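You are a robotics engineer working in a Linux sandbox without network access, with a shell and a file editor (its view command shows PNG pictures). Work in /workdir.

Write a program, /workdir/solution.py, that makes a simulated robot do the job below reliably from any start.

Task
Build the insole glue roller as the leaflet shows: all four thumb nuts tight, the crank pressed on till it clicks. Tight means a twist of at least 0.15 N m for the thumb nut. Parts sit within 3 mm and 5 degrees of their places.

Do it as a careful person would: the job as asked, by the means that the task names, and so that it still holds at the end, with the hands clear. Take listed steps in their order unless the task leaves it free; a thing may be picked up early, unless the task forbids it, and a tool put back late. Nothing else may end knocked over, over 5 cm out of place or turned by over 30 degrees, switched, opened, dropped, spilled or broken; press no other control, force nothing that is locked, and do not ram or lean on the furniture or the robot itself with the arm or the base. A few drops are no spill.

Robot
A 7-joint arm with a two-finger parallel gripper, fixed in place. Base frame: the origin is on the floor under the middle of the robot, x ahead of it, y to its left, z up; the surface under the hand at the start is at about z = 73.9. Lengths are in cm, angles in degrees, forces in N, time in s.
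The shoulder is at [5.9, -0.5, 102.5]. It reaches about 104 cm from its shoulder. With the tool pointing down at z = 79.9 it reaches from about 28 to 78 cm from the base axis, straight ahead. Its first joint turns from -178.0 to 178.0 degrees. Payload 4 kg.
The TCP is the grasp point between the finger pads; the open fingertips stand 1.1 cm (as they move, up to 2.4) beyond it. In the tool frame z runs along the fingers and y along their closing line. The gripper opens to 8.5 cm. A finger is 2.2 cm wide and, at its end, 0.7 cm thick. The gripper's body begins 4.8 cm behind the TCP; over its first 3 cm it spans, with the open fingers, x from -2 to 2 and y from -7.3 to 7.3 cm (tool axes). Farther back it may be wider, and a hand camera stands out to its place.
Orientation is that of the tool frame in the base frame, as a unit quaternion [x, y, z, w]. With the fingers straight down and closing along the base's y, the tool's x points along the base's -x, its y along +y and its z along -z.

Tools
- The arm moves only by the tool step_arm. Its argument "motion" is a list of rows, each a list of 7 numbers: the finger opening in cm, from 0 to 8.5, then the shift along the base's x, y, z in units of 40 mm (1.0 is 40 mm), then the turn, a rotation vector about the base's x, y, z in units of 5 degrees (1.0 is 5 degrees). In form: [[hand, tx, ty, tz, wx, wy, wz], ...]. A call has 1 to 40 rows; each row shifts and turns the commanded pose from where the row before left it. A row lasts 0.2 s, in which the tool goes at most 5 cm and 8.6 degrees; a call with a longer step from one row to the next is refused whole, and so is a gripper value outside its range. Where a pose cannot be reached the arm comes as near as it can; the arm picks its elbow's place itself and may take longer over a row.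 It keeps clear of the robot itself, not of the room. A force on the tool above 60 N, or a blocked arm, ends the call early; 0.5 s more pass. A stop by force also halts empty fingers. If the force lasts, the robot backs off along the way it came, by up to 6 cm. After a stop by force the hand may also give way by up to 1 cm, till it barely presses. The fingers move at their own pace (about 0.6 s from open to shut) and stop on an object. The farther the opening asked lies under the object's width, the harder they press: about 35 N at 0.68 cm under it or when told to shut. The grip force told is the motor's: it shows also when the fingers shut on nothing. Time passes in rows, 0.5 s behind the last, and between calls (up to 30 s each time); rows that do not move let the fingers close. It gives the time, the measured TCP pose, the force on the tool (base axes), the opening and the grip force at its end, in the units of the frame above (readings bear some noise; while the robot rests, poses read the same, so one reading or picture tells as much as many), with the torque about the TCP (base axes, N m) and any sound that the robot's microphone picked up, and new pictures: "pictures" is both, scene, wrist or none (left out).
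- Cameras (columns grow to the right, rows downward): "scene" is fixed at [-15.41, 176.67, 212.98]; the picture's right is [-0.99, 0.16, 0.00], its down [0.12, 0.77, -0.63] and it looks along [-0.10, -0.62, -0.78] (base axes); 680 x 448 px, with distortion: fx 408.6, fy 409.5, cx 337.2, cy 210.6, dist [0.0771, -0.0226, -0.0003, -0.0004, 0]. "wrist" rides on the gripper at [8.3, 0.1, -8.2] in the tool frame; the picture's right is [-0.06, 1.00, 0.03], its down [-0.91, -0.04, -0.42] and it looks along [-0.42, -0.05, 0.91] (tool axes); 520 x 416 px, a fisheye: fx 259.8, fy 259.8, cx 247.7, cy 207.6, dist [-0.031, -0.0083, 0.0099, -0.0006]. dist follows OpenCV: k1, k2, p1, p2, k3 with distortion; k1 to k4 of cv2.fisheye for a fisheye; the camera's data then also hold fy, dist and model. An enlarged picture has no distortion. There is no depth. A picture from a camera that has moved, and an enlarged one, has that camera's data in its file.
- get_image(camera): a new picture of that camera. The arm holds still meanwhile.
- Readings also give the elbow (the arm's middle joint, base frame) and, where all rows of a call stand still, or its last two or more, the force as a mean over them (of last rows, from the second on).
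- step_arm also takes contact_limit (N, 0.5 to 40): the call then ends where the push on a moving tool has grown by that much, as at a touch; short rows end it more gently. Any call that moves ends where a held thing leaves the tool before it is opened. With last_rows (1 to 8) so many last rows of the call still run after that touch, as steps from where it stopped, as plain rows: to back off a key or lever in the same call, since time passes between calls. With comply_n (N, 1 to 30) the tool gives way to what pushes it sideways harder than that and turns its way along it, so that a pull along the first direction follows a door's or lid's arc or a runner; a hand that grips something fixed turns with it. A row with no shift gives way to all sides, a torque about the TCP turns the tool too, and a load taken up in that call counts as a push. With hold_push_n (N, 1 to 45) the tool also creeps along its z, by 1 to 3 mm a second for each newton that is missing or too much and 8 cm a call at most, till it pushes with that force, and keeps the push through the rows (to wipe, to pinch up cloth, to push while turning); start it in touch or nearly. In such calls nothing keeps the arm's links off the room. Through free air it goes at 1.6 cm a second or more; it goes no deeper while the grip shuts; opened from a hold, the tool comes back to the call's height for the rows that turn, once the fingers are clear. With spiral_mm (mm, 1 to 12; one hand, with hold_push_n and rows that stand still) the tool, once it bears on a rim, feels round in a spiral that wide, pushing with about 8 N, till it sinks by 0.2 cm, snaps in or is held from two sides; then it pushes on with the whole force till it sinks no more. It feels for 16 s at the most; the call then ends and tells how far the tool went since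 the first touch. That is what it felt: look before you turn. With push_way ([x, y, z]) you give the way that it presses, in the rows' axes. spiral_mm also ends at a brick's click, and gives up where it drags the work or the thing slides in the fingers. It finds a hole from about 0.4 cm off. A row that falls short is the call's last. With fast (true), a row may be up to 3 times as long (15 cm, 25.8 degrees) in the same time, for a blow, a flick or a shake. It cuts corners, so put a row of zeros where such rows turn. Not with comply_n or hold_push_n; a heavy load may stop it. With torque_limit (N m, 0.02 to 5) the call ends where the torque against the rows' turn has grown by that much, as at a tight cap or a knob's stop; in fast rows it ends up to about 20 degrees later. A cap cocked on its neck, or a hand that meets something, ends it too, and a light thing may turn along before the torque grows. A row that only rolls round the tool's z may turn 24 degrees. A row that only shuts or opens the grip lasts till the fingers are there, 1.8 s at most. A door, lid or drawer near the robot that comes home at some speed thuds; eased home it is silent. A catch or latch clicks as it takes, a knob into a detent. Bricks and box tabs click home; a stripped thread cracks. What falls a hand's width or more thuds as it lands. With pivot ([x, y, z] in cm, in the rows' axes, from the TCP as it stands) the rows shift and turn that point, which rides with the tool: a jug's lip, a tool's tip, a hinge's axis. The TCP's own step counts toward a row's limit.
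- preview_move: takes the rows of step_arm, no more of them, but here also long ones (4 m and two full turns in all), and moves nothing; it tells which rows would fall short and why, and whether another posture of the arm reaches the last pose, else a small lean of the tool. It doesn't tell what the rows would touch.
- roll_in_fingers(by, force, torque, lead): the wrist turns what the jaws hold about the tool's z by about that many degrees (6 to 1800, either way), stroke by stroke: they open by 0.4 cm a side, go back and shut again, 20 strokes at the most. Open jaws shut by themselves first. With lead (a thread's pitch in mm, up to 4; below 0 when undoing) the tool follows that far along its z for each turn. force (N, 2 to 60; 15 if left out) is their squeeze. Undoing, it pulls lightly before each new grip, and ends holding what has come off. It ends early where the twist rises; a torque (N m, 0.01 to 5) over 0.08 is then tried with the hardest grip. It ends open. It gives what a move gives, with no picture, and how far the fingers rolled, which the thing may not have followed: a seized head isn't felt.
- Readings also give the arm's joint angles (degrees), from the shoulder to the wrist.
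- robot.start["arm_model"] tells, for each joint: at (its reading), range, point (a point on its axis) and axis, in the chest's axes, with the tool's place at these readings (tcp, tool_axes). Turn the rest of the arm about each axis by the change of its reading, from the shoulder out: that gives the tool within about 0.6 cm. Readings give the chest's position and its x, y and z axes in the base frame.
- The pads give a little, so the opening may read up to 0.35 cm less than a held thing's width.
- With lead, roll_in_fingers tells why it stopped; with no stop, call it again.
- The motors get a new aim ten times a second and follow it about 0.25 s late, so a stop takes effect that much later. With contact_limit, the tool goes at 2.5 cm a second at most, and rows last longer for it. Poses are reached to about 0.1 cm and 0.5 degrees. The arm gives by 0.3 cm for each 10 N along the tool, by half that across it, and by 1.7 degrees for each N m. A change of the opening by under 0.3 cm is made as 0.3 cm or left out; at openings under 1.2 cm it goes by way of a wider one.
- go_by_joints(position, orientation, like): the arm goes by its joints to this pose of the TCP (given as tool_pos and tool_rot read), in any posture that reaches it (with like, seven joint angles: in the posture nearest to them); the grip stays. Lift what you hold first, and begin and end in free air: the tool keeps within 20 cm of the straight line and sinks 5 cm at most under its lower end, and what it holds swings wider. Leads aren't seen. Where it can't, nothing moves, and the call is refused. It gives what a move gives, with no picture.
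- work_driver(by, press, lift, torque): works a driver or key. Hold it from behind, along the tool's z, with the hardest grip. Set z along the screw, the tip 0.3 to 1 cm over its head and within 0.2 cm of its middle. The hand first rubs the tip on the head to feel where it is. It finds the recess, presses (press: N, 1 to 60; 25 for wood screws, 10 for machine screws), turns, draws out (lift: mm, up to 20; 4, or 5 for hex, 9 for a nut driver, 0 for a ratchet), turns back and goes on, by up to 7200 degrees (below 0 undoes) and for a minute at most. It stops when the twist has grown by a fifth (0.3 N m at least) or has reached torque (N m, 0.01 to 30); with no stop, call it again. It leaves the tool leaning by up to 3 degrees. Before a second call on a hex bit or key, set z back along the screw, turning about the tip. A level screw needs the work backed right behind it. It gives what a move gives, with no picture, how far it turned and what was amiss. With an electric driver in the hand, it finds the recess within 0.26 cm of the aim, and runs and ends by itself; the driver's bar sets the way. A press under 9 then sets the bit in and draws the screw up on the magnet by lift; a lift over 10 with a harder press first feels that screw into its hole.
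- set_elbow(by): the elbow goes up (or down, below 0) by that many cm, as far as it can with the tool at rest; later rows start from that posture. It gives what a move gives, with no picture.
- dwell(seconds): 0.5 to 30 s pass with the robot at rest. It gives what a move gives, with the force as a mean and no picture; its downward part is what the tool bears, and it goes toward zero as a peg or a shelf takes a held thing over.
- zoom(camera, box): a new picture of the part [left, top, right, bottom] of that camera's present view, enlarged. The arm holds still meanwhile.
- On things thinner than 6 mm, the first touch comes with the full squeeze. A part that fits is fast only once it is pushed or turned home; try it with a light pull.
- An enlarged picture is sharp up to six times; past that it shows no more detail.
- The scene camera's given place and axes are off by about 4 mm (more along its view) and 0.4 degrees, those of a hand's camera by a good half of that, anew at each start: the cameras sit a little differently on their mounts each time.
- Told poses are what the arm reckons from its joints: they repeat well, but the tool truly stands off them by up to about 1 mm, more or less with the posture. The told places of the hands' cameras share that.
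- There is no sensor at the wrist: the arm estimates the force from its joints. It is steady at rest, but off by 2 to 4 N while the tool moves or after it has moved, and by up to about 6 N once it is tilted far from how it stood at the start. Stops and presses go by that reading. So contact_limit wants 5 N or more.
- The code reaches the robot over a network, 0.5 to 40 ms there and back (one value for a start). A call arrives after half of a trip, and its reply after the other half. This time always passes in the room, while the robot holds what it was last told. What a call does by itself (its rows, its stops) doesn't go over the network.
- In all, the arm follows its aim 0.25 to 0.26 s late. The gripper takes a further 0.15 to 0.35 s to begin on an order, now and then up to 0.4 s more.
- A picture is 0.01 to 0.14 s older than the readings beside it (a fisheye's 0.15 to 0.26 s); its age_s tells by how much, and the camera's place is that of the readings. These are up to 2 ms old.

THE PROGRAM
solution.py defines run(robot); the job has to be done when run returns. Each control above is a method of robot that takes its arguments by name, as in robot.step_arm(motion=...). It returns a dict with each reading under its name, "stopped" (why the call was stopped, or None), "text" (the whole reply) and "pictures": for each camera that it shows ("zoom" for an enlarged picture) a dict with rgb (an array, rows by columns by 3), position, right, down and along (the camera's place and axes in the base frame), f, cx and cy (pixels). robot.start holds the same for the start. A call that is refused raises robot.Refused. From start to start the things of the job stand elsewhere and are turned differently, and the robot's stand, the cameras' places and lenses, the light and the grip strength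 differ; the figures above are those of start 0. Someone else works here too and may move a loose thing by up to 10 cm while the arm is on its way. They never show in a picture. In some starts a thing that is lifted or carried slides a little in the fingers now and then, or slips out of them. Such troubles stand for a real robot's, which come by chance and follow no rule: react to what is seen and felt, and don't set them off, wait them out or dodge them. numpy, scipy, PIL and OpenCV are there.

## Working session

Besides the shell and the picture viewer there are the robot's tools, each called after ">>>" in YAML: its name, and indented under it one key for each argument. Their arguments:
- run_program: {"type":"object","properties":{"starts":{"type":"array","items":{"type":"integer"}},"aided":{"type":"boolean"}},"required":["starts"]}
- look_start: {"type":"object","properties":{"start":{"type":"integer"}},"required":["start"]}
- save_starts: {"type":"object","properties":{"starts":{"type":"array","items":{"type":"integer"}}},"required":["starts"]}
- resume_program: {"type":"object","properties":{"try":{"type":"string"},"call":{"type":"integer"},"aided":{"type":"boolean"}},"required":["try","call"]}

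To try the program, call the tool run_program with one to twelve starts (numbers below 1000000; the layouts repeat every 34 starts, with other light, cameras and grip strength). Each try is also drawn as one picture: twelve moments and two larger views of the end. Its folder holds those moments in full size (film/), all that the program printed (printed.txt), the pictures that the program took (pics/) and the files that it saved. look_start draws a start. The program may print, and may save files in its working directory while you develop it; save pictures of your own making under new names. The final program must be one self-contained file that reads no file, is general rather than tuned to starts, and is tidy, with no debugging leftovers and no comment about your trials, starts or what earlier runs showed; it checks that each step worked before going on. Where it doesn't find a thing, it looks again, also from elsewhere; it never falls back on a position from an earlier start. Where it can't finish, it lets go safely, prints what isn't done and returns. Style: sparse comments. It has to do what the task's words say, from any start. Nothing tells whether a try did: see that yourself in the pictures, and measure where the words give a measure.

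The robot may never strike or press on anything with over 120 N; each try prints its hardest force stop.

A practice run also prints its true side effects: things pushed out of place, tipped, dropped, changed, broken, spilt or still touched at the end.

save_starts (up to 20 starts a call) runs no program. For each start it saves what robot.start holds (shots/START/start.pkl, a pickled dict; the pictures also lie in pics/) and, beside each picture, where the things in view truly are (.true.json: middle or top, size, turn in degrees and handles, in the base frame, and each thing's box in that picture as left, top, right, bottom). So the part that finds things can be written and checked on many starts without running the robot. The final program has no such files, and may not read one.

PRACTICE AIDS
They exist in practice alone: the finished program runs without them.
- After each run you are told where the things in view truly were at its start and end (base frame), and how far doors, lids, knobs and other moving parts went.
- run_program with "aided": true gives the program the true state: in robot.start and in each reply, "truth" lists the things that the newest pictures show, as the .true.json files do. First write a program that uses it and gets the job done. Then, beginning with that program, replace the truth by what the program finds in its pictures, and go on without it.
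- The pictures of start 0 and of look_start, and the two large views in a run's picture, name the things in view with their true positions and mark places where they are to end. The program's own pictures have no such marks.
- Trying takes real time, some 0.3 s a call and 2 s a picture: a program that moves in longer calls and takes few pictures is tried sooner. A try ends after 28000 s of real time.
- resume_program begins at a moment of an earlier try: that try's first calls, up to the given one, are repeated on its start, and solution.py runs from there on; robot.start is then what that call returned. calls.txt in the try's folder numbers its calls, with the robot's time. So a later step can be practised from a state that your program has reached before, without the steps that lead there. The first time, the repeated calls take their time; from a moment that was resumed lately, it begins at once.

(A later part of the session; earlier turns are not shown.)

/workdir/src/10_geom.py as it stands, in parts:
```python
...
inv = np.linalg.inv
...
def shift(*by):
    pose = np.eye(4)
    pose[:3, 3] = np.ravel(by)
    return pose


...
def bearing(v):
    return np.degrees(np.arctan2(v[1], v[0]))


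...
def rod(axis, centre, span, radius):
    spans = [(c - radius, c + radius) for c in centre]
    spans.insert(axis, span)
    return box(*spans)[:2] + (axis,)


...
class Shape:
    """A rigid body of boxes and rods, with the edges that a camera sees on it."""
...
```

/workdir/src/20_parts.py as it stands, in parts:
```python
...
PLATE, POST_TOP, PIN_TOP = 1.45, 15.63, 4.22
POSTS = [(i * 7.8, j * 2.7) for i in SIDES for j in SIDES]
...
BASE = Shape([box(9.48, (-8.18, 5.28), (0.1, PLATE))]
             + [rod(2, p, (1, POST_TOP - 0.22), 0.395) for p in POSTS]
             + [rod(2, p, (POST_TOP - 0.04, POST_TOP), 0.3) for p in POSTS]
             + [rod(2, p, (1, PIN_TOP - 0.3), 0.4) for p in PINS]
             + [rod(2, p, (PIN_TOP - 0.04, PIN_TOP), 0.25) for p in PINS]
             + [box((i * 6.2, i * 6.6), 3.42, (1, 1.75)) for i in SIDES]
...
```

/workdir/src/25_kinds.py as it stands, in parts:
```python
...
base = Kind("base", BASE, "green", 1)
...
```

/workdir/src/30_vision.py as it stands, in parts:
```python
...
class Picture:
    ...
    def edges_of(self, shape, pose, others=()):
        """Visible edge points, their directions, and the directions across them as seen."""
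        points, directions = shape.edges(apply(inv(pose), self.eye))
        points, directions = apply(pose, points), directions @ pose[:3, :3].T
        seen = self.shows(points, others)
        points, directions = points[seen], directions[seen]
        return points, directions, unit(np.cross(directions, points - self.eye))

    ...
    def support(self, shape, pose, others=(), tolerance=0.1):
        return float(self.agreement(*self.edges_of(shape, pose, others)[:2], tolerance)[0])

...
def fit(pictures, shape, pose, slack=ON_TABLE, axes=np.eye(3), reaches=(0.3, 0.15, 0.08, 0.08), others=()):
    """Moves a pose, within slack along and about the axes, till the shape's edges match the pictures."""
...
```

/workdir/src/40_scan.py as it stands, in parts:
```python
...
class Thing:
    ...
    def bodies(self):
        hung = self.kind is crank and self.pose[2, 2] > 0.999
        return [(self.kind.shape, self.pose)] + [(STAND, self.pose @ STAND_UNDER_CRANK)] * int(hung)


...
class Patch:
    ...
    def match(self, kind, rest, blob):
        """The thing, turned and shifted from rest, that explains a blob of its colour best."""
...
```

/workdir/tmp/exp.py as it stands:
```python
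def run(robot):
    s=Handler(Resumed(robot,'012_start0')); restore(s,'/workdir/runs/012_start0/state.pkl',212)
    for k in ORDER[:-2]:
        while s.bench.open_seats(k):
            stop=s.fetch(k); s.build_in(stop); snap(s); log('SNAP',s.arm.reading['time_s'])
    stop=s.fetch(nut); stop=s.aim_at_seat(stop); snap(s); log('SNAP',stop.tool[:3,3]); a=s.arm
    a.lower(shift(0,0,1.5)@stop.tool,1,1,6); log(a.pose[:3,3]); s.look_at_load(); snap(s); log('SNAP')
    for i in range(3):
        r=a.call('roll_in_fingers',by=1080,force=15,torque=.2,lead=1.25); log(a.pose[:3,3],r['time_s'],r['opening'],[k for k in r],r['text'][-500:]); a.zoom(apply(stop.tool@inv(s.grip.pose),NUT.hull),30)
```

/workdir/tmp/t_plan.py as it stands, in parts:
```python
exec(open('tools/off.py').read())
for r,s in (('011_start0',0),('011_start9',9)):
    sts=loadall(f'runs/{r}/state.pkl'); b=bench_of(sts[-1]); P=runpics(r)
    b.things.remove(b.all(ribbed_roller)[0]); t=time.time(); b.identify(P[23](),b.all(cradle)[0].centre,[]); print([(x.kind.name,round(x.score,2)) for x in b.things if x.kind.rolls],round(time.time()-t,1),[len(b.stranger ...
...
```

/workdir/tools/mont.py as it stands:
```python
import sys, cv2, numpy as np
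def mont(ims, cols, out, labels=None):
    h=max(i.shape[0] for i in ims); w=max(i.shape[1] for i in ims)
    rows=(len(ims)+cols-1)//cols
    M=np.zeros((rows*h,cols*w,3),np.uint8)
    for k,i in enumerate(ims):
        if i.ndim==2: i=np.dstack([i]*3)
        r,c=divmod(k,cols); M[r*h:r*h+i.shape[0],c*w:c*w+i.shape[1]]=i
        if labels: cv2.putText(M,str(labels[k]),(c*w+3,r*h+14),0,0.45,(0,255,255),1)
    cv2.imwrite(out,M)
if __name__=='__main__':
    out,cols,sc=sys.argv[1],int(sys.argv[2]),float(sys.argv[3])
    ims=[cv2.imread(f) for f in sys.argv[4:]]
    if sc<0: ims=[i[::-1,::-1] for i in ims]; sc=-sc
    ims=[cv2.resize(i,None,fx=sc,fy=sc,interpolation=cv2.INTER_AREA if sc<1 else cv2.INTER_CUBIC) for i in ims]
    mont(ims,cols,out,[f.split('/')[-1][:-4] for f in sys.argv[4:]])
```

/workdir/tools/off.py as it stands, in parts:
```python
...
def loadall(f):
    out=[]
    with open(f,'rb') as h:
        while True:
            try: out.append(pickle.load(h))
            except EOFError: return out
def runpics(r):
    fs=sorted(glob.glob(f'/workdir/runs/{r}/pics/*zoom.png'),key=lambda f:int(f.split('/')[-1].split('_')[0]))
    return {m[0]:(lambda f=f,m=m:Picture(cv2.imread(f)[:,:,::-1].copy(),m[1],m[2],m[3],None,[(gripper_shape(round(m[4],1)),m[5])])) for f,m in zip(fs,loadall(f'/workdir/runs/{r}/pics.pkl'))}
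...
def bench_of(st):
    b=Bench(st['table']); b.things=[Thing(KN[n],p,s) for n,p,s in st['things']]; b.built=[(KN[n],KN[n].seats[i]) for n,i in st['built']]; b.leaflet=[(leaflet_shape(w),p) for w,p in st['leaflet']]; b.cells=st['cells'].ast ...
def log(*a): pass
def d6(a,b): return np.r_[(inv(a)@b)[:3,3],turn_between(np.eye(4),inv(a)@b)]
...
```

View /workdir/tmp/a.png

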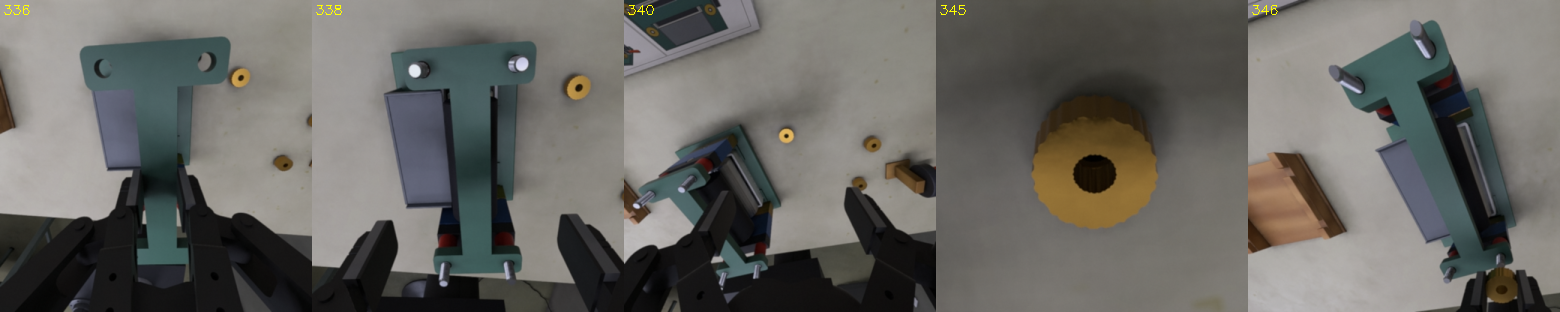

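```bash
cd /workdir && sed -i "s#fs=sorted(glob.glob(f'/workdir/runs/{r}/pics/\*zoom.png')#fs=sorted((f for f in glob.glob(f'/workdir/runs/{r}/pics/*zoom.png') if '/000_' not in f)#" tools/off.py && cat > tmp/v1.py <<'E'
exec(open('tools/off.py').read())
import re
TIPS=Shape([rod(2,p,(13.9,POST_TOP-.22),.395) for p in POSTS]+[rod(2,p,(POST_TOP-.04,POST_TOP),.3) for p in POSTS],step=.1)
for r,r0 in (('012_start0','012_start0'),('013_start0','012_start0'),('012_start9','012_start9')):
    sts=loadall(f'runs/{r0}/state.pkl')+(loadall(f'runs/{r}/state.pkl') if r!=r0 else []); P=runpics(r); B=bench_of(sts[0]).base.pose
    for l in open(f'runs/{r}/log.txt'):
        m=re.match(r'\[(\d+)\]   (base|seen)',l)
        if not m: continue
        n=int(m[1]); b=bench_of([s for s in sts if s['n']<=n][-1]); b.base.pose=B; p=P[n](); o=b.bodies(B[:3,3],14,b.base)
        a=fit([p],BASE,B,reaches=(.2,.12,.08,.08),others=o); c=fit([p],BASE,B,(5,5,.2,.3,.3,60),reaches=(.2,.12,.08,.08),others=o); U=shift(0,0,15)
        print(n,m[2],d6(B,a)[[0,1,5]],round(p.support(BASE,a,o),2),len(p.edges_of(BASE,a,o)[0]),d6(B@U,c@U),'cam',round(bearing((inv(B)@p.blockers[0][1])[:3,0])))
E
python tmp/v1.py | tr -s ' '
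```

```text
44 base [-0.01 -0.02 0.04] 0.37 834 [-0.01 -0.03 0.01 0.08 0.1 0.09] cam 180
53 seen [-0.01 -0. 0.02] 0.85 528 [ 0. -0.02 -0.03 0.06 0.03 0.02] cam 180
62 base [-0. -0.01 0.15] 0.63 940 [-0.02 -0.03 -0.03 0.04 -0.03 0.12] cam 90
71 seen [ 0.01 -0.02 0.05] 0.92 385 [ 0.01 -0.02 0.02 0. -0.03 0.03] cam 90
80 base [-0.04 0.04 0.04] 0.64 882 [-0.01 0.03 -0.01 0.01 0.09 0.02] cam 90
89 seen [-0.02 0.04 0.01] 0.93 384 [-0.01 0.05 -0.02 -0.02 0.08 0.06] cam 90
98 base [-0. -0.05 -0.09] 0.5 687 [ 0. -0.06 0.01 0.07 0.12 -0.09] cam 180
107 seen [-0.03 0. -0.03] 0.77 575 [-0.02 -0.01 -0.02 0.08 0.09 -0.02] cam 180
116 base [ 0. -0.06 0.06] 0.65 774 [-0. -0.04 0. -0.13 -0.06 0.06] cam -180
125 seen [-0.04 -0.06 0.01] 0.85 193 [-0.01 -0.02 -0.05 -0.09 -0.01 0.02] cam -180
134 base [-0.02 0.01 0.3 ] 0.58 653 [-0.04 0.01 -0.05 -0.03 -0.07 0.33] cam 90
143 seen [ 0. -0.04 0.07] 0.86 240 [-0. -0.02 0.06 -0.02 -0.04 0.06] cam 90
152 base [-0.1 0.05 0. ] 0.35 320 [-0.11 -0. 0.1 0.16 -0.05 -0.08] cam -180
161 seen [-0.05 0.01 0.02] 0.92 285 [-0.06 -0.01 0.01 0.14 -0.06 -0.04] cam 180
170 base [0. 0.02 0.15] 0.4 403 [ 0.01 0.01 -0.04 0.05 0.14 0.14] cam 180
178 seen [-0.02 -0.02 0.02] 0.81 314 [-0.01 -0.03 -0.04 0.07 0.06 0.02] cam 180
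187 base [-0.02 0.02 -0.02] 0.7 345 [-0.02 0.02 -0.03 0.04 -0.08 -0.02] cam 180
195 seen [0. 0.02 0.09] 0.82 264 [-0. 0.02 -0.01 0.01 -0.13 0.08] cam 180
204 base [-0.01 0.02 0.33] 0.51 504 [-0.03 0.01 -0.04 -0.01 -0.1 0.31] cam 90
212 seen [-0.01 -0.01 0.03] 0.85 183 [-0.01 -0.02 -0.01 0.04 -0.04 0.04] cam 90
221 base [-0. 0.04 0.02] 0.02 260 [ 0.02 0.05 -0.02 0.04 -0.02 -0.26] cam 165
229 base [-0.01 0.06 -0.23] 0.14 262 [-0.16 0.08 0.22 -0.2 -0.11 -0.62] cam 165
237 seen [ 0.14 0.29 -1.9 ] 0.2 73 [ 0.13 0.29 0.01 0.02 -0.01 -1.9 ] cam 165
246 base [ 0.01 -0.09 0.19] 0.01 379 [ 0.03 -0.09 0.06 0. -0.01 0.07] cam 165
253 base [0.03 0.07 0.09] 0.05 401 [ 0.06 0.03 -0.16 0.61 0.02 0.25] cam 165
261 seen [-0.06 0.28 -1.38] 0.23 67 [-0.03 0.21 -0.01 -0.04 0.01 -0.85] cam 165
270 base [-0.04 0.04 -0.35] 0.12 277 [-0.07 0.01 0.04 0.09 -0.05 -0.35] cam -180
278 base [ 0.12 0.05 -0.49] 0.11 276 [ 0.16 0.09 -0.08 -0.17 0.07 -0.23] cam 180
287 seen [ 0.04 -0.3 -2.29] 0.22 123 [-0.06 -0.2 -0.08 0.01 -0.3 -1.56] cam 180
296 base [0.05 0.14 1.75] 0.03 252 [ 0.09 0.2 -0.18 -0.07 -0.07 1.99] cam -150
303 base [ 0.22 -0.21 -1.16] 0.08 250 [ 0.16 -0.15 0.1 -0.07 0.21 -0.98] cam -150
312 seen [ 0. -0.05 0.11] 0.06 106 [-0.02 -0.06 -0.04 0.05 -0.01 -0.06] cam -150
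321 base [ 0.02 -0.17 0.33] 0.33 244 [ 0.06 -0.17 -0.14 0.42 0.18 0.31] cam -180
328 base [ 0.05 0. -0.13] 0.05 249 [ 0.04 0.03 -0.16 -0.1 0.03 0.15] cam 180
336 seen [-0.09 -0.07 0.1 ] 0.19 287 [-0.09 -0.06 -0.02 0.65 0.28 0.16] cam 180
345 base [-0.1 0. 0.73] 0.01 330 [-0.15 0.01 -0.08 -0.03 -0.1 0.73] cam 165
61 base [-0.03 -0.03 0.43] 0.36 835 [-0.01 -0.02 -0.03 -0.06 0.16 0.36] cam 0
70 seen [-0. 0. 0.04] 0.83 538 [-0.02 0.01 -0.04 -0.06 -0.17 -0. ] cam 1
79 base [ 0.02 -0.03 0.05] 0.61 942 [-0.04 -0.03 -0.04 -0.03 -0.36 0.13] cam 91
88 seen [0.01 0. 0.09] 0.86 388 [-0.01 -0.01 0.04 0.07 -0.1 0.02] cam 91
97 base [0.01 0.03 0.27] 0.61 880 [-0.04 -0.02 -0.11 0.03 -0.17 0.1 ] cam 91
103 base [0. 0.06 0.3 ] 0.61 877 [-0.04 0.01 -0.1 -0. -0.17 0.12] cam 90
```

```bash
cd /workdir && wc -l src/*.py && ls runs | tail -5 && ls tools tmp
```

```text
  218 src/10_geom.py
   77 src/20_parts.py
  111 src/25_kinds.py
  223 src/30_vision.py
  142 src/40_scan.py
   75 src/45_bench.py
  201 src/50_arm.py
  118 src/55_plan.py
  131 src/60_eyes.py
  150 src/70_build.py
 1446 total
011_start33
011_start9
012_start0
012_start9
013_start0
tmp:
a.png
b.png
cal0.pkl
col.py
collect.py
exp.py
leaf.pkl
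leaf.py
mech0.py
t_leaf.py
t_plan.py
t_scan.py
v1.py

tools:
__pycache__
b.sh
dev.py
devwrap.py
dims.py
ed.py
lay.py
lib0.py
mont.py
off.py
pics.py
```

```bash
cd /workdir && cat src/10_geom.py src/20_parts.py src/25_kinds.py
```

```text
"""Builds the insole glue roller. Lengths are in cm, angles in degrees, poses are 4 x 4 matrices."""
import itertools
from collections import namedtuple
from contextlib import suppress
from dataclasses import dataclass
from functools import cached_property, lru_cache

import cv2
import numpy as np
from scipy.spatial import cKDTree
from scipy.spatial.transform import Rotation

X, Y, Z = np.eye(3)
inv = np.linalg.inv
norm = np.linalg.norm
NO_POINTS = np.zeros((0, 3))


# ---------------------------------------------------------------- geometry

def shift(*by):
    pose = np.eye(4)
    pose[:3, 3] = np.ravel(by)
    return pose


def turn(vector, about=(0, 0, 0)):
    pose = np.eye(4)
    pose[:3, :3] = cv2.Rodrigues(np.radians(np.asarray(vector, float)))[0]
    pose[:3, 3] = about - pose[:3, :3] @ about
    return pose


def apply(pose, points):
    return np.asarray(points, float) @ pose[:3, :3].T + pose[:3, 3]


def turn_between(a, b):
    return Rotation.from_matrix(b[:3, :3] @ a[:3, :3].T).as_rotvec(degrees=True)


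def unit(v):
    return v / (norm(v, axis=-1, keepdims=True) + 1e-12)


def angle(a, b):
    return np.degrees(np.arccos(np.clip(unit(a) @ unit(b), -1, 1)))


def bearing(v):
    return np.degrees(np.arctan2(v[1], v[0]))


def heading(degrees):
    return np.array([np.cos(np.radians(degrees)), np.sin(np.radians(degrees)), 0])


def wrap(degrees):
    return (degrees + 180) % 360 - 180


def spaced(a, b, step):
    count = max(1, int(round(norm(np.subtract(b, a)) / step)))
    return a + np.multiply.outer((np.arange(count) + 0.5) / count, np.subtract(b, a))


def box(x, y, z):
    """Each extent is a half size or a (from, to) pair."""
    spans = np.array([sorted(s) if np.ndim(s) else (-s, s) for s in (x, y, z)], float)
    return spans[:, 0], spans[:, 1], -1


def rod(axis, centre, span, radius):
    spans = [(c - radius, c + radius) for c in centre]
    spans.insert(axis, span)
    return box(*spans)[:2] + (axis,)


def solid_distance(solid, points):
    low, high, axis = solid
    offset = np.abs(points - (low + high) / 2)
    gap = offset - (high - low) / 2
    if axis >= 0:
        a, b = (axis + 1) % 3, (axis + 2) % 3
        gap = np.c_[gap[:, axis], np.hypot(offset[:, a], offset[:, b]) - (high[a] - low[a]) / 2]
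    return norm(np.maximum(gap, 0), axis=1) + np.minimum(gap.max(1), 0)


class Shape:
    """A rigid body of boxes and rods, with the edges that a camera sees on it."""

    def __init__(self, solids, bores=(), lines=(), step=0.25):
        self.solids, self.bores, self.lines, self.step = list(solids), list(bores), lines, step
        self.low = np.min([s[0] for s in self.solids], 0)
        self.high = np.max([s[1] for s in self.solids], 0)
        self.centre = (self.low + self.high) / 2
        self.radius = norm(self.high - self.low) / 2

    def distance(self, points):
        return np.min([solid_distance(s, points) for s in self.solids], 0)

    def contains(self, points):
        inside = self.distance(points) < 0
        for bore in self.bores:
            inside &= solid_distance(bore, points) > 0
        return inside

    def rims(self, solid):
        """Points on a solid's edges, each with the normals of the two faces that meet there."""
        low, high, axis = solid
        middle, half, axes = (low + high) / 2, (high - low) / 2, np.eye(3)
        for k in range(3) if axis < 0 else [axis]:
            a, b = axes[(k + 1) % 3], axes[(k + 2) % 3]
            if axis < 0:
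                for i, j in itertools.product((-1, 1), repeat=2):
                    centre = middle + (i * a + j * b) * half
                    points = spaced(centre - axes[k] * half, centre + axes[k] * half, self.step)
                    yield points, a + 0 * points, b + 0 * points
            else:
                t = spaced(0, 2 * np.pi, min(0.4, 0.7 * self.step / (half @ a)))
                out = np.outer(np.cos(t), a) + np.outer(np.sin(t), b)
                for i in (-1, 1):
                    yield middle + (out + i * axes[k]) * half, out, axes[k] + 0 * out

    @cached_property
    def creases(self):
        points, u, v = map(np.vstack, zip(*(r for s in self.solids + self.bores for r in self.rims(s))))
        filled = sum(self.contains(points + 0.02 * (i * u + j * v)) for i in (-1, 1) for j in (-1, 1))
        found = [(points[filled % 2 == 1], np.cross(u, v)[filled % 2 == 1])]
        for a, b in self.lines:
            along = spaced(a, b, self.step)
            found.append((along, unit(np.subtract(b, a)) + 0 * along))
        return tuple(map(np.vstack, zip(*found)))

    @cached_property
    def corners(self):
        found = []
        for solid in self.solids:
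            if solid[2] < 0:
                found.append(np.array(list(itertools.product(*zip(*solid[:2])))))
            else:
                found.append(np.vstack([r[0] for r in self.rims(solid)]))
        return found

    @cached_property
    def hull(self):
        return np.vstack(self.corners)

    @cached_property
    def probes(self):
        """A few points spread through the body's bulk."""
        points = np.random.default_rng(0).uniform(self.low, self.high, (4000, 3))
        depth = self.distance(points)
        points, chosen = points[depth < max(-0.51, 0.7 * np.median(depth[depth < 0]))], [self.centre]
        for _ in range(24):
            chosen.append(points[np.min([norm(points - c, axis=1) for c in chosen], 0).argmax()])
        return np.array(chosen[1:])

    @cached_property
    def skin(self):
        found = []
        for low, high, axis in self.solids:
            step = np.clip((high - low).min() / 3, 0.45, 1.2)
            ticks = [np.linspace(-1, 1, int(size / step) + 2) for size in high - low]
            grid = np.stack(np.meshgrid(*ticks), -1).reshape(-1, 3)
            grid = grid[np.abs(grid).max(1) > 0.999]
            if axis >= 0:
                across = [k for k in range(3) if k != axis]
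                grid[:, across] = unit(grid[:, across]) * np.abs(grid[:, across]).max(1, keepdims=True)
            found.append((low + high) / 2 + grid * (high - low) / 2)
        return np.vstack(found)

    def hides(self, points, eye, grow=0.0):
        ray = eye - points + 1e-9
        hidden = np.zeros(len(points), bool)
        for low, high, axis in self.solids:
            a, b = (low - grow - points) / ray, (high + grow - points) / ray
            enter, leave = np.maximum(np.minimum(a, b).max(1), 0), np.minimum(np.maximum(a, b).min(1), 1)
            if axis >= 0 and (enter < leave).any():
                across = [k for k in range(3) if k != axis]
                o, d = (points - (low + high) / 2)[:, across], ray[:, across]
                dd = (d * d).sum(1)
                mid = -(o * d).sum(1) / dd
                radius = (high - low)[across[0]] / 2 + grow
                half = np.sqrt(np.maximum(mid ** 2 - ((o * o).sum(1) - radius ** 2) / dd, 0))
                enter, leave = np.maximum(enter, mid - half), np.minimum(leave, mid + half)
            hidden |= enter < leave
        return hidden

    def edges(self, eye):
        """Points and directions of the creases and outlines seen from eye."""
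        found = [self.creases]
        for low, high, axis in self.solids:
            if axis < 0:
                continue
            middle, half, along = (low + high) / 2, (high - low) / 2, np.eye(3)[axis]
            radius, toward = half[(axis + 1) % 3], (eye - middle) * (1 - along)
            cos = radius / (norm(toward) + 1e-9)
            for side in (-1, 1) if cos < 0.7 else ():
                out = cos * unit(toward) + side * np.sqrt(1 - cos ** 2) * np.cross(along, unit(toward))
                points = spaced(middle - along * half, middle + along * half, self.step) + radius * out
                found.append((points, along + 0 * points))
        points, directions = map(np.vstack, zip(*found))
        seen = ~self.hides(points, eye, -0.015) & (np.abs((directions * unit(eye - points)).sum(1)) < 0.985)
        return points[seen], directions[seen]


def clearance(points, bodies, enough=3.0):
    """The least distance from points to (shape, pose) bodies."""
    least = enough
    for shape, pose in bodies:
        local = (points - pose[:3, 3]) @ pose[:3, :3]
        local = local[((local > shape.low - max(least, 0)) & (local < shape.high + max(least, 0))).all(1)]
        if len(local):
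            least = min(least, shape.distance(local).min())
    return least


# ---------------------------------------------------------------- the kit and the hand

SIDES = (-1, 1)
PLATE, POST_TOP, PIN_TOP = 1.45, 15.63, 4.22
POSTS = [(i * 7.8, j * 2.7) for i in SIDES for j in SIDES]
PINS = [(i * 4.5, -5.6) for i in SIDES]


def bearing_block(height, grooves):
    bores = [rod(2, (0, j * 2.7), (0, height), 0.47) for j in SIDES] + [rod(0, (0, z), 0.89, 0.56) for z in grooves]
    lines = [((-0.89, j * 0.56, z), (0.89, j * 0.56, z)) for j in SIDES for z in grooves]
    return Shape([box(0.89, 3.79, (0, height))], bores, lines)


def ring(radius, bore, height):
    return Shape([rod(2, (0, 0), (0, height), radius)], [rod(2, (0, 0), (0, height), bore)], step=0.2)


def roller(shaft_end):
    return Shape([rod(0, (0, 0), 5.46, 2.19), rod(0, (0, 0), 6.7, 0.8), rod(0, (0, 0), (-8.8, shaft_end), 0.5)])


BASE = Shape([box(9.48, (-8.18, 5.28), (0.1, PLATE))]
             + [rod(2, p, (1, POST_TOP - 0.22), 0.395) for p in POSTS]
             + [rod(2, p, (POST_TOP - 0.04, POST_TOP), 0.3) for p in POSTS]
             + [rod(2, p, (1, PIN_TOP - 0.3), 0.4) for p in PINS]
             + [rod(2, p, (PIN_TOP - 0.04, PIN_TOP), 0.25) for p in PINS]
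             + [box((i * 6.2, i * 6.6), 3.42, (1, 1.75)) for i in SIDES]
             + [box((i * 3.5, i * 6.6), (j * 3.02, j * 3.42), (1, 1.75)) for i in SIDES for j in SIDES], step=0.35)
TROUGH = Shape([box(6.04, 2.9, (0, 2.16))], [box(5.77, 2.63, (0.25, 2.16))], step=0.35)
BOTTOM_BEARING = bearing_block(3.19, [3.19])
MIDDLE_BEARING = bearing_block(4.39, [0, 4.39])
COVER = bearing_block(1.57, [0])
RIBBED_ROLLER, RUBBER_ROLLER = roller(10.9), roller(8.8)
LONG_SHAFT = Shape([rod(0, (0, 0), (9.1, 10.9), 0.5)], step=0.1)
FEED_PLATE = Shape([box(5.82, (-2.63, -2.37), (0, 5.58)), box(6, (-2.37, 2.65), (5.03, 5.32))]
                   + [box((i * 5.82, i * 6), (-2.37, 2.65), (5.03, 6.05)) for i in SIDES]
                   + [rod(2, (i * 4.5, -0.42), (0, 5.2), 0.8) for i in SIDES], step=0.3)
SLEEVE, NUT = ring(0.9, 0.46, 1.93), ring(1.22, 0.42, 1.48)
BRIDGE = Shape([box(8, 1.2, (0, 0.98))] + [box((i * 6.7, i * 8.9), 3.8, (0, 0.98)) for i in SIDES],
               [rod(2, p, (0, 0.98), 0.47) for p in POSTS], step=0.3)
CRANK = Shape([rod(0, (0, 0), (0, 1.38), 2.77), rod(0, (0, 0), (1, 2.4), 1.1), rod(0, (0, -2), (1, 4.95), 0.6)])
STAND = Shape([box((-2, 2.2), 1.8, (0, 0.4)), box(0.56, 1.2, (0, 5.9))])
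CRADLE = Shape([box(8.4, 6.5, (0, 0.42))] + [box((i * 7.22, i * 8.4), 6.5, (0, 3.25)) for i in SIDES], step=0.4)

DOWN = np.diag([1.0, -1, -1, 1])
OPEN = 8.5
TABLE_ABOUT = 73.9


def hand_pose(point, yaw, tilt=0.0):
    """Fingers down, the camera's side toward yaw; a tilt lifts that side."""
    return shift(point) @ turn(yaw * Z) @ turn(-tilt * Y) @ DOWN


def fingertip(opening):
    """How far the fingertips stand beyond the TCP; the fingers swing on links."""
    return np.sqrt(5.715 ** 2 - (opening / 2 - 0.6) ** 2) - 3.3


@lru_cache(128)
def gripper_shape(opening):
    tip, pad = fingertip(opening), opening / 2
    links = [(1.12, pad, pad + 0.72, tip - 3.8, tip), (0.75, pad + 0.3, pad + 1.35, tip - 4.2, tip - 0.6),
             (1.4, pad, pad + 3.1, tip - 5.7, tip - 4), (1.8, max(pad - 1.8, 0), 5 + pad / 2, tip - 7.2, tip - 5.7),
             (1.4, 4, 6.4 + pad / 5, -9.5, tip - 7.2)]
    solids = [box(x, (s * y0, s * y1), (z0, z1)) for x, y0, y1, z0, z1 in links for s in SIDES]
    return Shape(solids + [box(2, 4.3, (-10.2, -4.8))])


@lru_cache(128)
def hand_shape(opening):
    wrist = [rod(2, (0, 0), (-20, -10.2), 3.8), rod(2, (0, 0), (-35, -20), 4.6), box((-5.3, -3.1), 1.7, (-12.1, -8.3))]
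    cameras = [box((5.6, 9.8), 1.7, (-11.7, -8)), box((3, 7), 1, (-12.6, -9.8)), box((3.2, 7.5), 4.6, (-16.4, -13.9))]
    return Shape(gripper_shape(opening).solids + wrist + cameras)


@lru_cache
def leaflet_shape(width):
    """The leaflet's sheet with the ruled lines between its panels."""
    rows, columns = np.linspace(0.02, 0.645, 4), np.linspace(-0.478, 0.478, 6)
    lines = [((columns[0], z), (columns[-1], z)) for z in rows] + [((0.191, rows[0]), (0.191, rows[1]))]
    lines += [((x, rows[1 if k in (3, 4) else 0]), (x, rows[-1])) for k, x in enumerate(columns)]
    return Shape([box(width / 2, (0, 0.05), (0, 0.72 * width))],
                 lines=np.insert(width * np.array(lines), 1, 0, axis=2), step=2.0)


Grip = namedtuple("Grip", "cost pose width")


def pinches(centre, yaw, width, depths, cost=0.0, slides=(0, -0.6, 0.6), tilts=range(-180, 180, 15)):
    """Tool poses on a part with the pads on centre and the fingertips so deep beyond it."""
    return [Grip(cost + abs(tilt) / 30 + 0.7 * k + 2 * abs(slide),
                 hand_pose(centre, yaw + flip, tilt) @ shift(-slide, 0, depth - fingertip(width)), width)
            for flip in (0, 180) for tilt in tilts for k, depth in enumerate(depths) for slide in slides]


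def bearing_grips(height, depths):
    return (pinches((0, 0, height - 0.5), 90, 1.78, depths, slides=(0, 0.1))
            + pinches((0, 0, height / 2), 0, 7.58, (0.55, 0.25), cost=1.2))


def turns(axis, count):
    return [turn(360 * k / count * axis) for k in range(count)]


@dataclass(eq=False)
class Kind:
    """Seats are poses on the base; entry is the height at which the part begins to engage."""
    name: str
    shape: Shape
    colour: str
    spins: int = 2
    seats: tuple = ()
    grips: tuple = ()
    entry: float = POST_TOP
    reversible: bool = False
    rolls: bool = False
    stored_at: float = 0.0
    squeeze: float = 0.7

    @cached_property
    def symmetries(self):
        overturns = turns(X, 24) if self.rolls else [np.eye(4)] + [turn(180 * Y, self.shape.centre)] * self.reversible
        return [a @ b for a in turns(Z, self.spins) for b in overturns]

    @property
    def slides(self):
        return self.entry in (POST_TOP, PIN_TOP)

    def round_in(self, pose):
        return self.spins > 2 and abs(pose[2, 2]) > 0.9

    def fits_hand(self, grip):
        return clearance(self.shape.skin, [(Shape(hand_shape(grip.width).solids[4:]), grip.pose)]) > 0.2

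    def lying(self, vector):
        """The pose on the table when turned over by vector."""
        pose = turn(vector) @ shift(-self.shape.centre)
        return shift(-apply(pose, self.shape.hull)[:, 2].min() * Z) @ pose

    @cached_property
    def rests(self):
        """The ways in which the part can lie on the table, the right way up first."""
        if self.rolls:
            return [self.lying(0 * Y)]
        angles = [0, 90] + [180] * (not self.reversible) + [-90] * (self.spins == 1)
        return [self.lying(a * Y) for a in angles] + [self.lying(a * X) for a in (90, -90) if self.spins <= 2]


def at_ends(z):
    return tuple(shift(i * 7.8, 0, z) for i in SIDES)


def on_posts(z):
    return tuple(shift(*post, z) for post in POSTS)


base = Kind("base", BASE, "green", 1)
cradle = Kind("cradle", CRADLE, "any")
trough = Kind("glue trough", TROUGH, "grey", 2, (shift(0, 0, 1.52),),
              pinches((0, 0, 1.4), 0, 5.8, (0.7, 0.3)) + pinches((5.9, 0, 1.6), 90, 0.27, (0.8, 0.3), 4, (0,)), 1.75,
              squeeze=0.55)
bottom_bearing = Kind("bottom bearing", BOTTOM_BEARING, "brass", 2, at_ends(1.52), bearing_grips(3.19, (0.7, 0.4)))
ribbed_roller = Kind("ribbed roller", RIBBED_ROLLER, "steel", 1, (shift(0, 0, 4.68),),
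                     pinches((0, 0, 0), 0, 4.38, (0.7,), slides=(0,)), 3.0, rolls=True, stored_at=3.0)
feed_plate = Kind("feed plate", FEED_PLATE, "grey", 1, (shift(0, -5.16, 1.52),),
                  pinches((0, 0.01, 5.17), 0, 5.28, (0.65,), slides=(0,))
                  + pinches((5.91, 0, 5.7), 90, 0.18, (0.3,), 6, (0,)), PIN_TOP)
middle_bearing = Kind("middle bearing", MIDDLE_BEARING, "blue", 2, at_ends(4.8), bearing_grips(4.39, (1.0, 0.6)),
                      reversible=True)
rubber_roller = Kind("rubber roller", RUBBER_ROLLER, "black", 2, (shift(0, 0, 9.18),),
                     pinches((0, 0, 0), 0, 4.38, (1.0, 0.6), slides=(0,)), 7.4, rolls=True, stored_at=3.0)
cover = Kind("bearing cover", COVER, "dark", 2, at_ends(9.25), bearing_grips(1.57, (0.7, 0.3)))
sleeve = Kind("buffer sleeve", SLEEVE, "red", 24, on_posts(10.9), pinches((0, 0, 1.0), 0, 1.8, (0.6, 0.25)),
              reversible=True, squeeze=0.4)
bridge = Kind("top bridge", BRIDGE, "green", 2, (shift(0, 0, 12.9),),
              pinches((0, 0, 0.6), 0, 2.4, (0.4, 0.2)) + pinches((7.8, 2.6, 0.6), 90, 2.2, (0.4, 0.2), 5),
              reversible=True)
nut = Kind("thumb nut", NUT, "brass", 24, on_posts(13.9), pinches((0, 0, 0.8), 0, 2.44, (0.5, 0.25)), reversible=True)
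crank = Kind("crank", CRANK, "dark", 1, (shift(9.3, 0, 4.68),), stored_at=4.46)

ORDER = (trough, bottom_bearing, ribbed_roller, feed_plate, middle_bearing, rubber_roller, cover, sleeve, bridge,
         nut, crank)
KINDS = (base, cradle) + ORDER
STAND_UNDER_CRANK = shift(-1.0, 0, -4.46)
```

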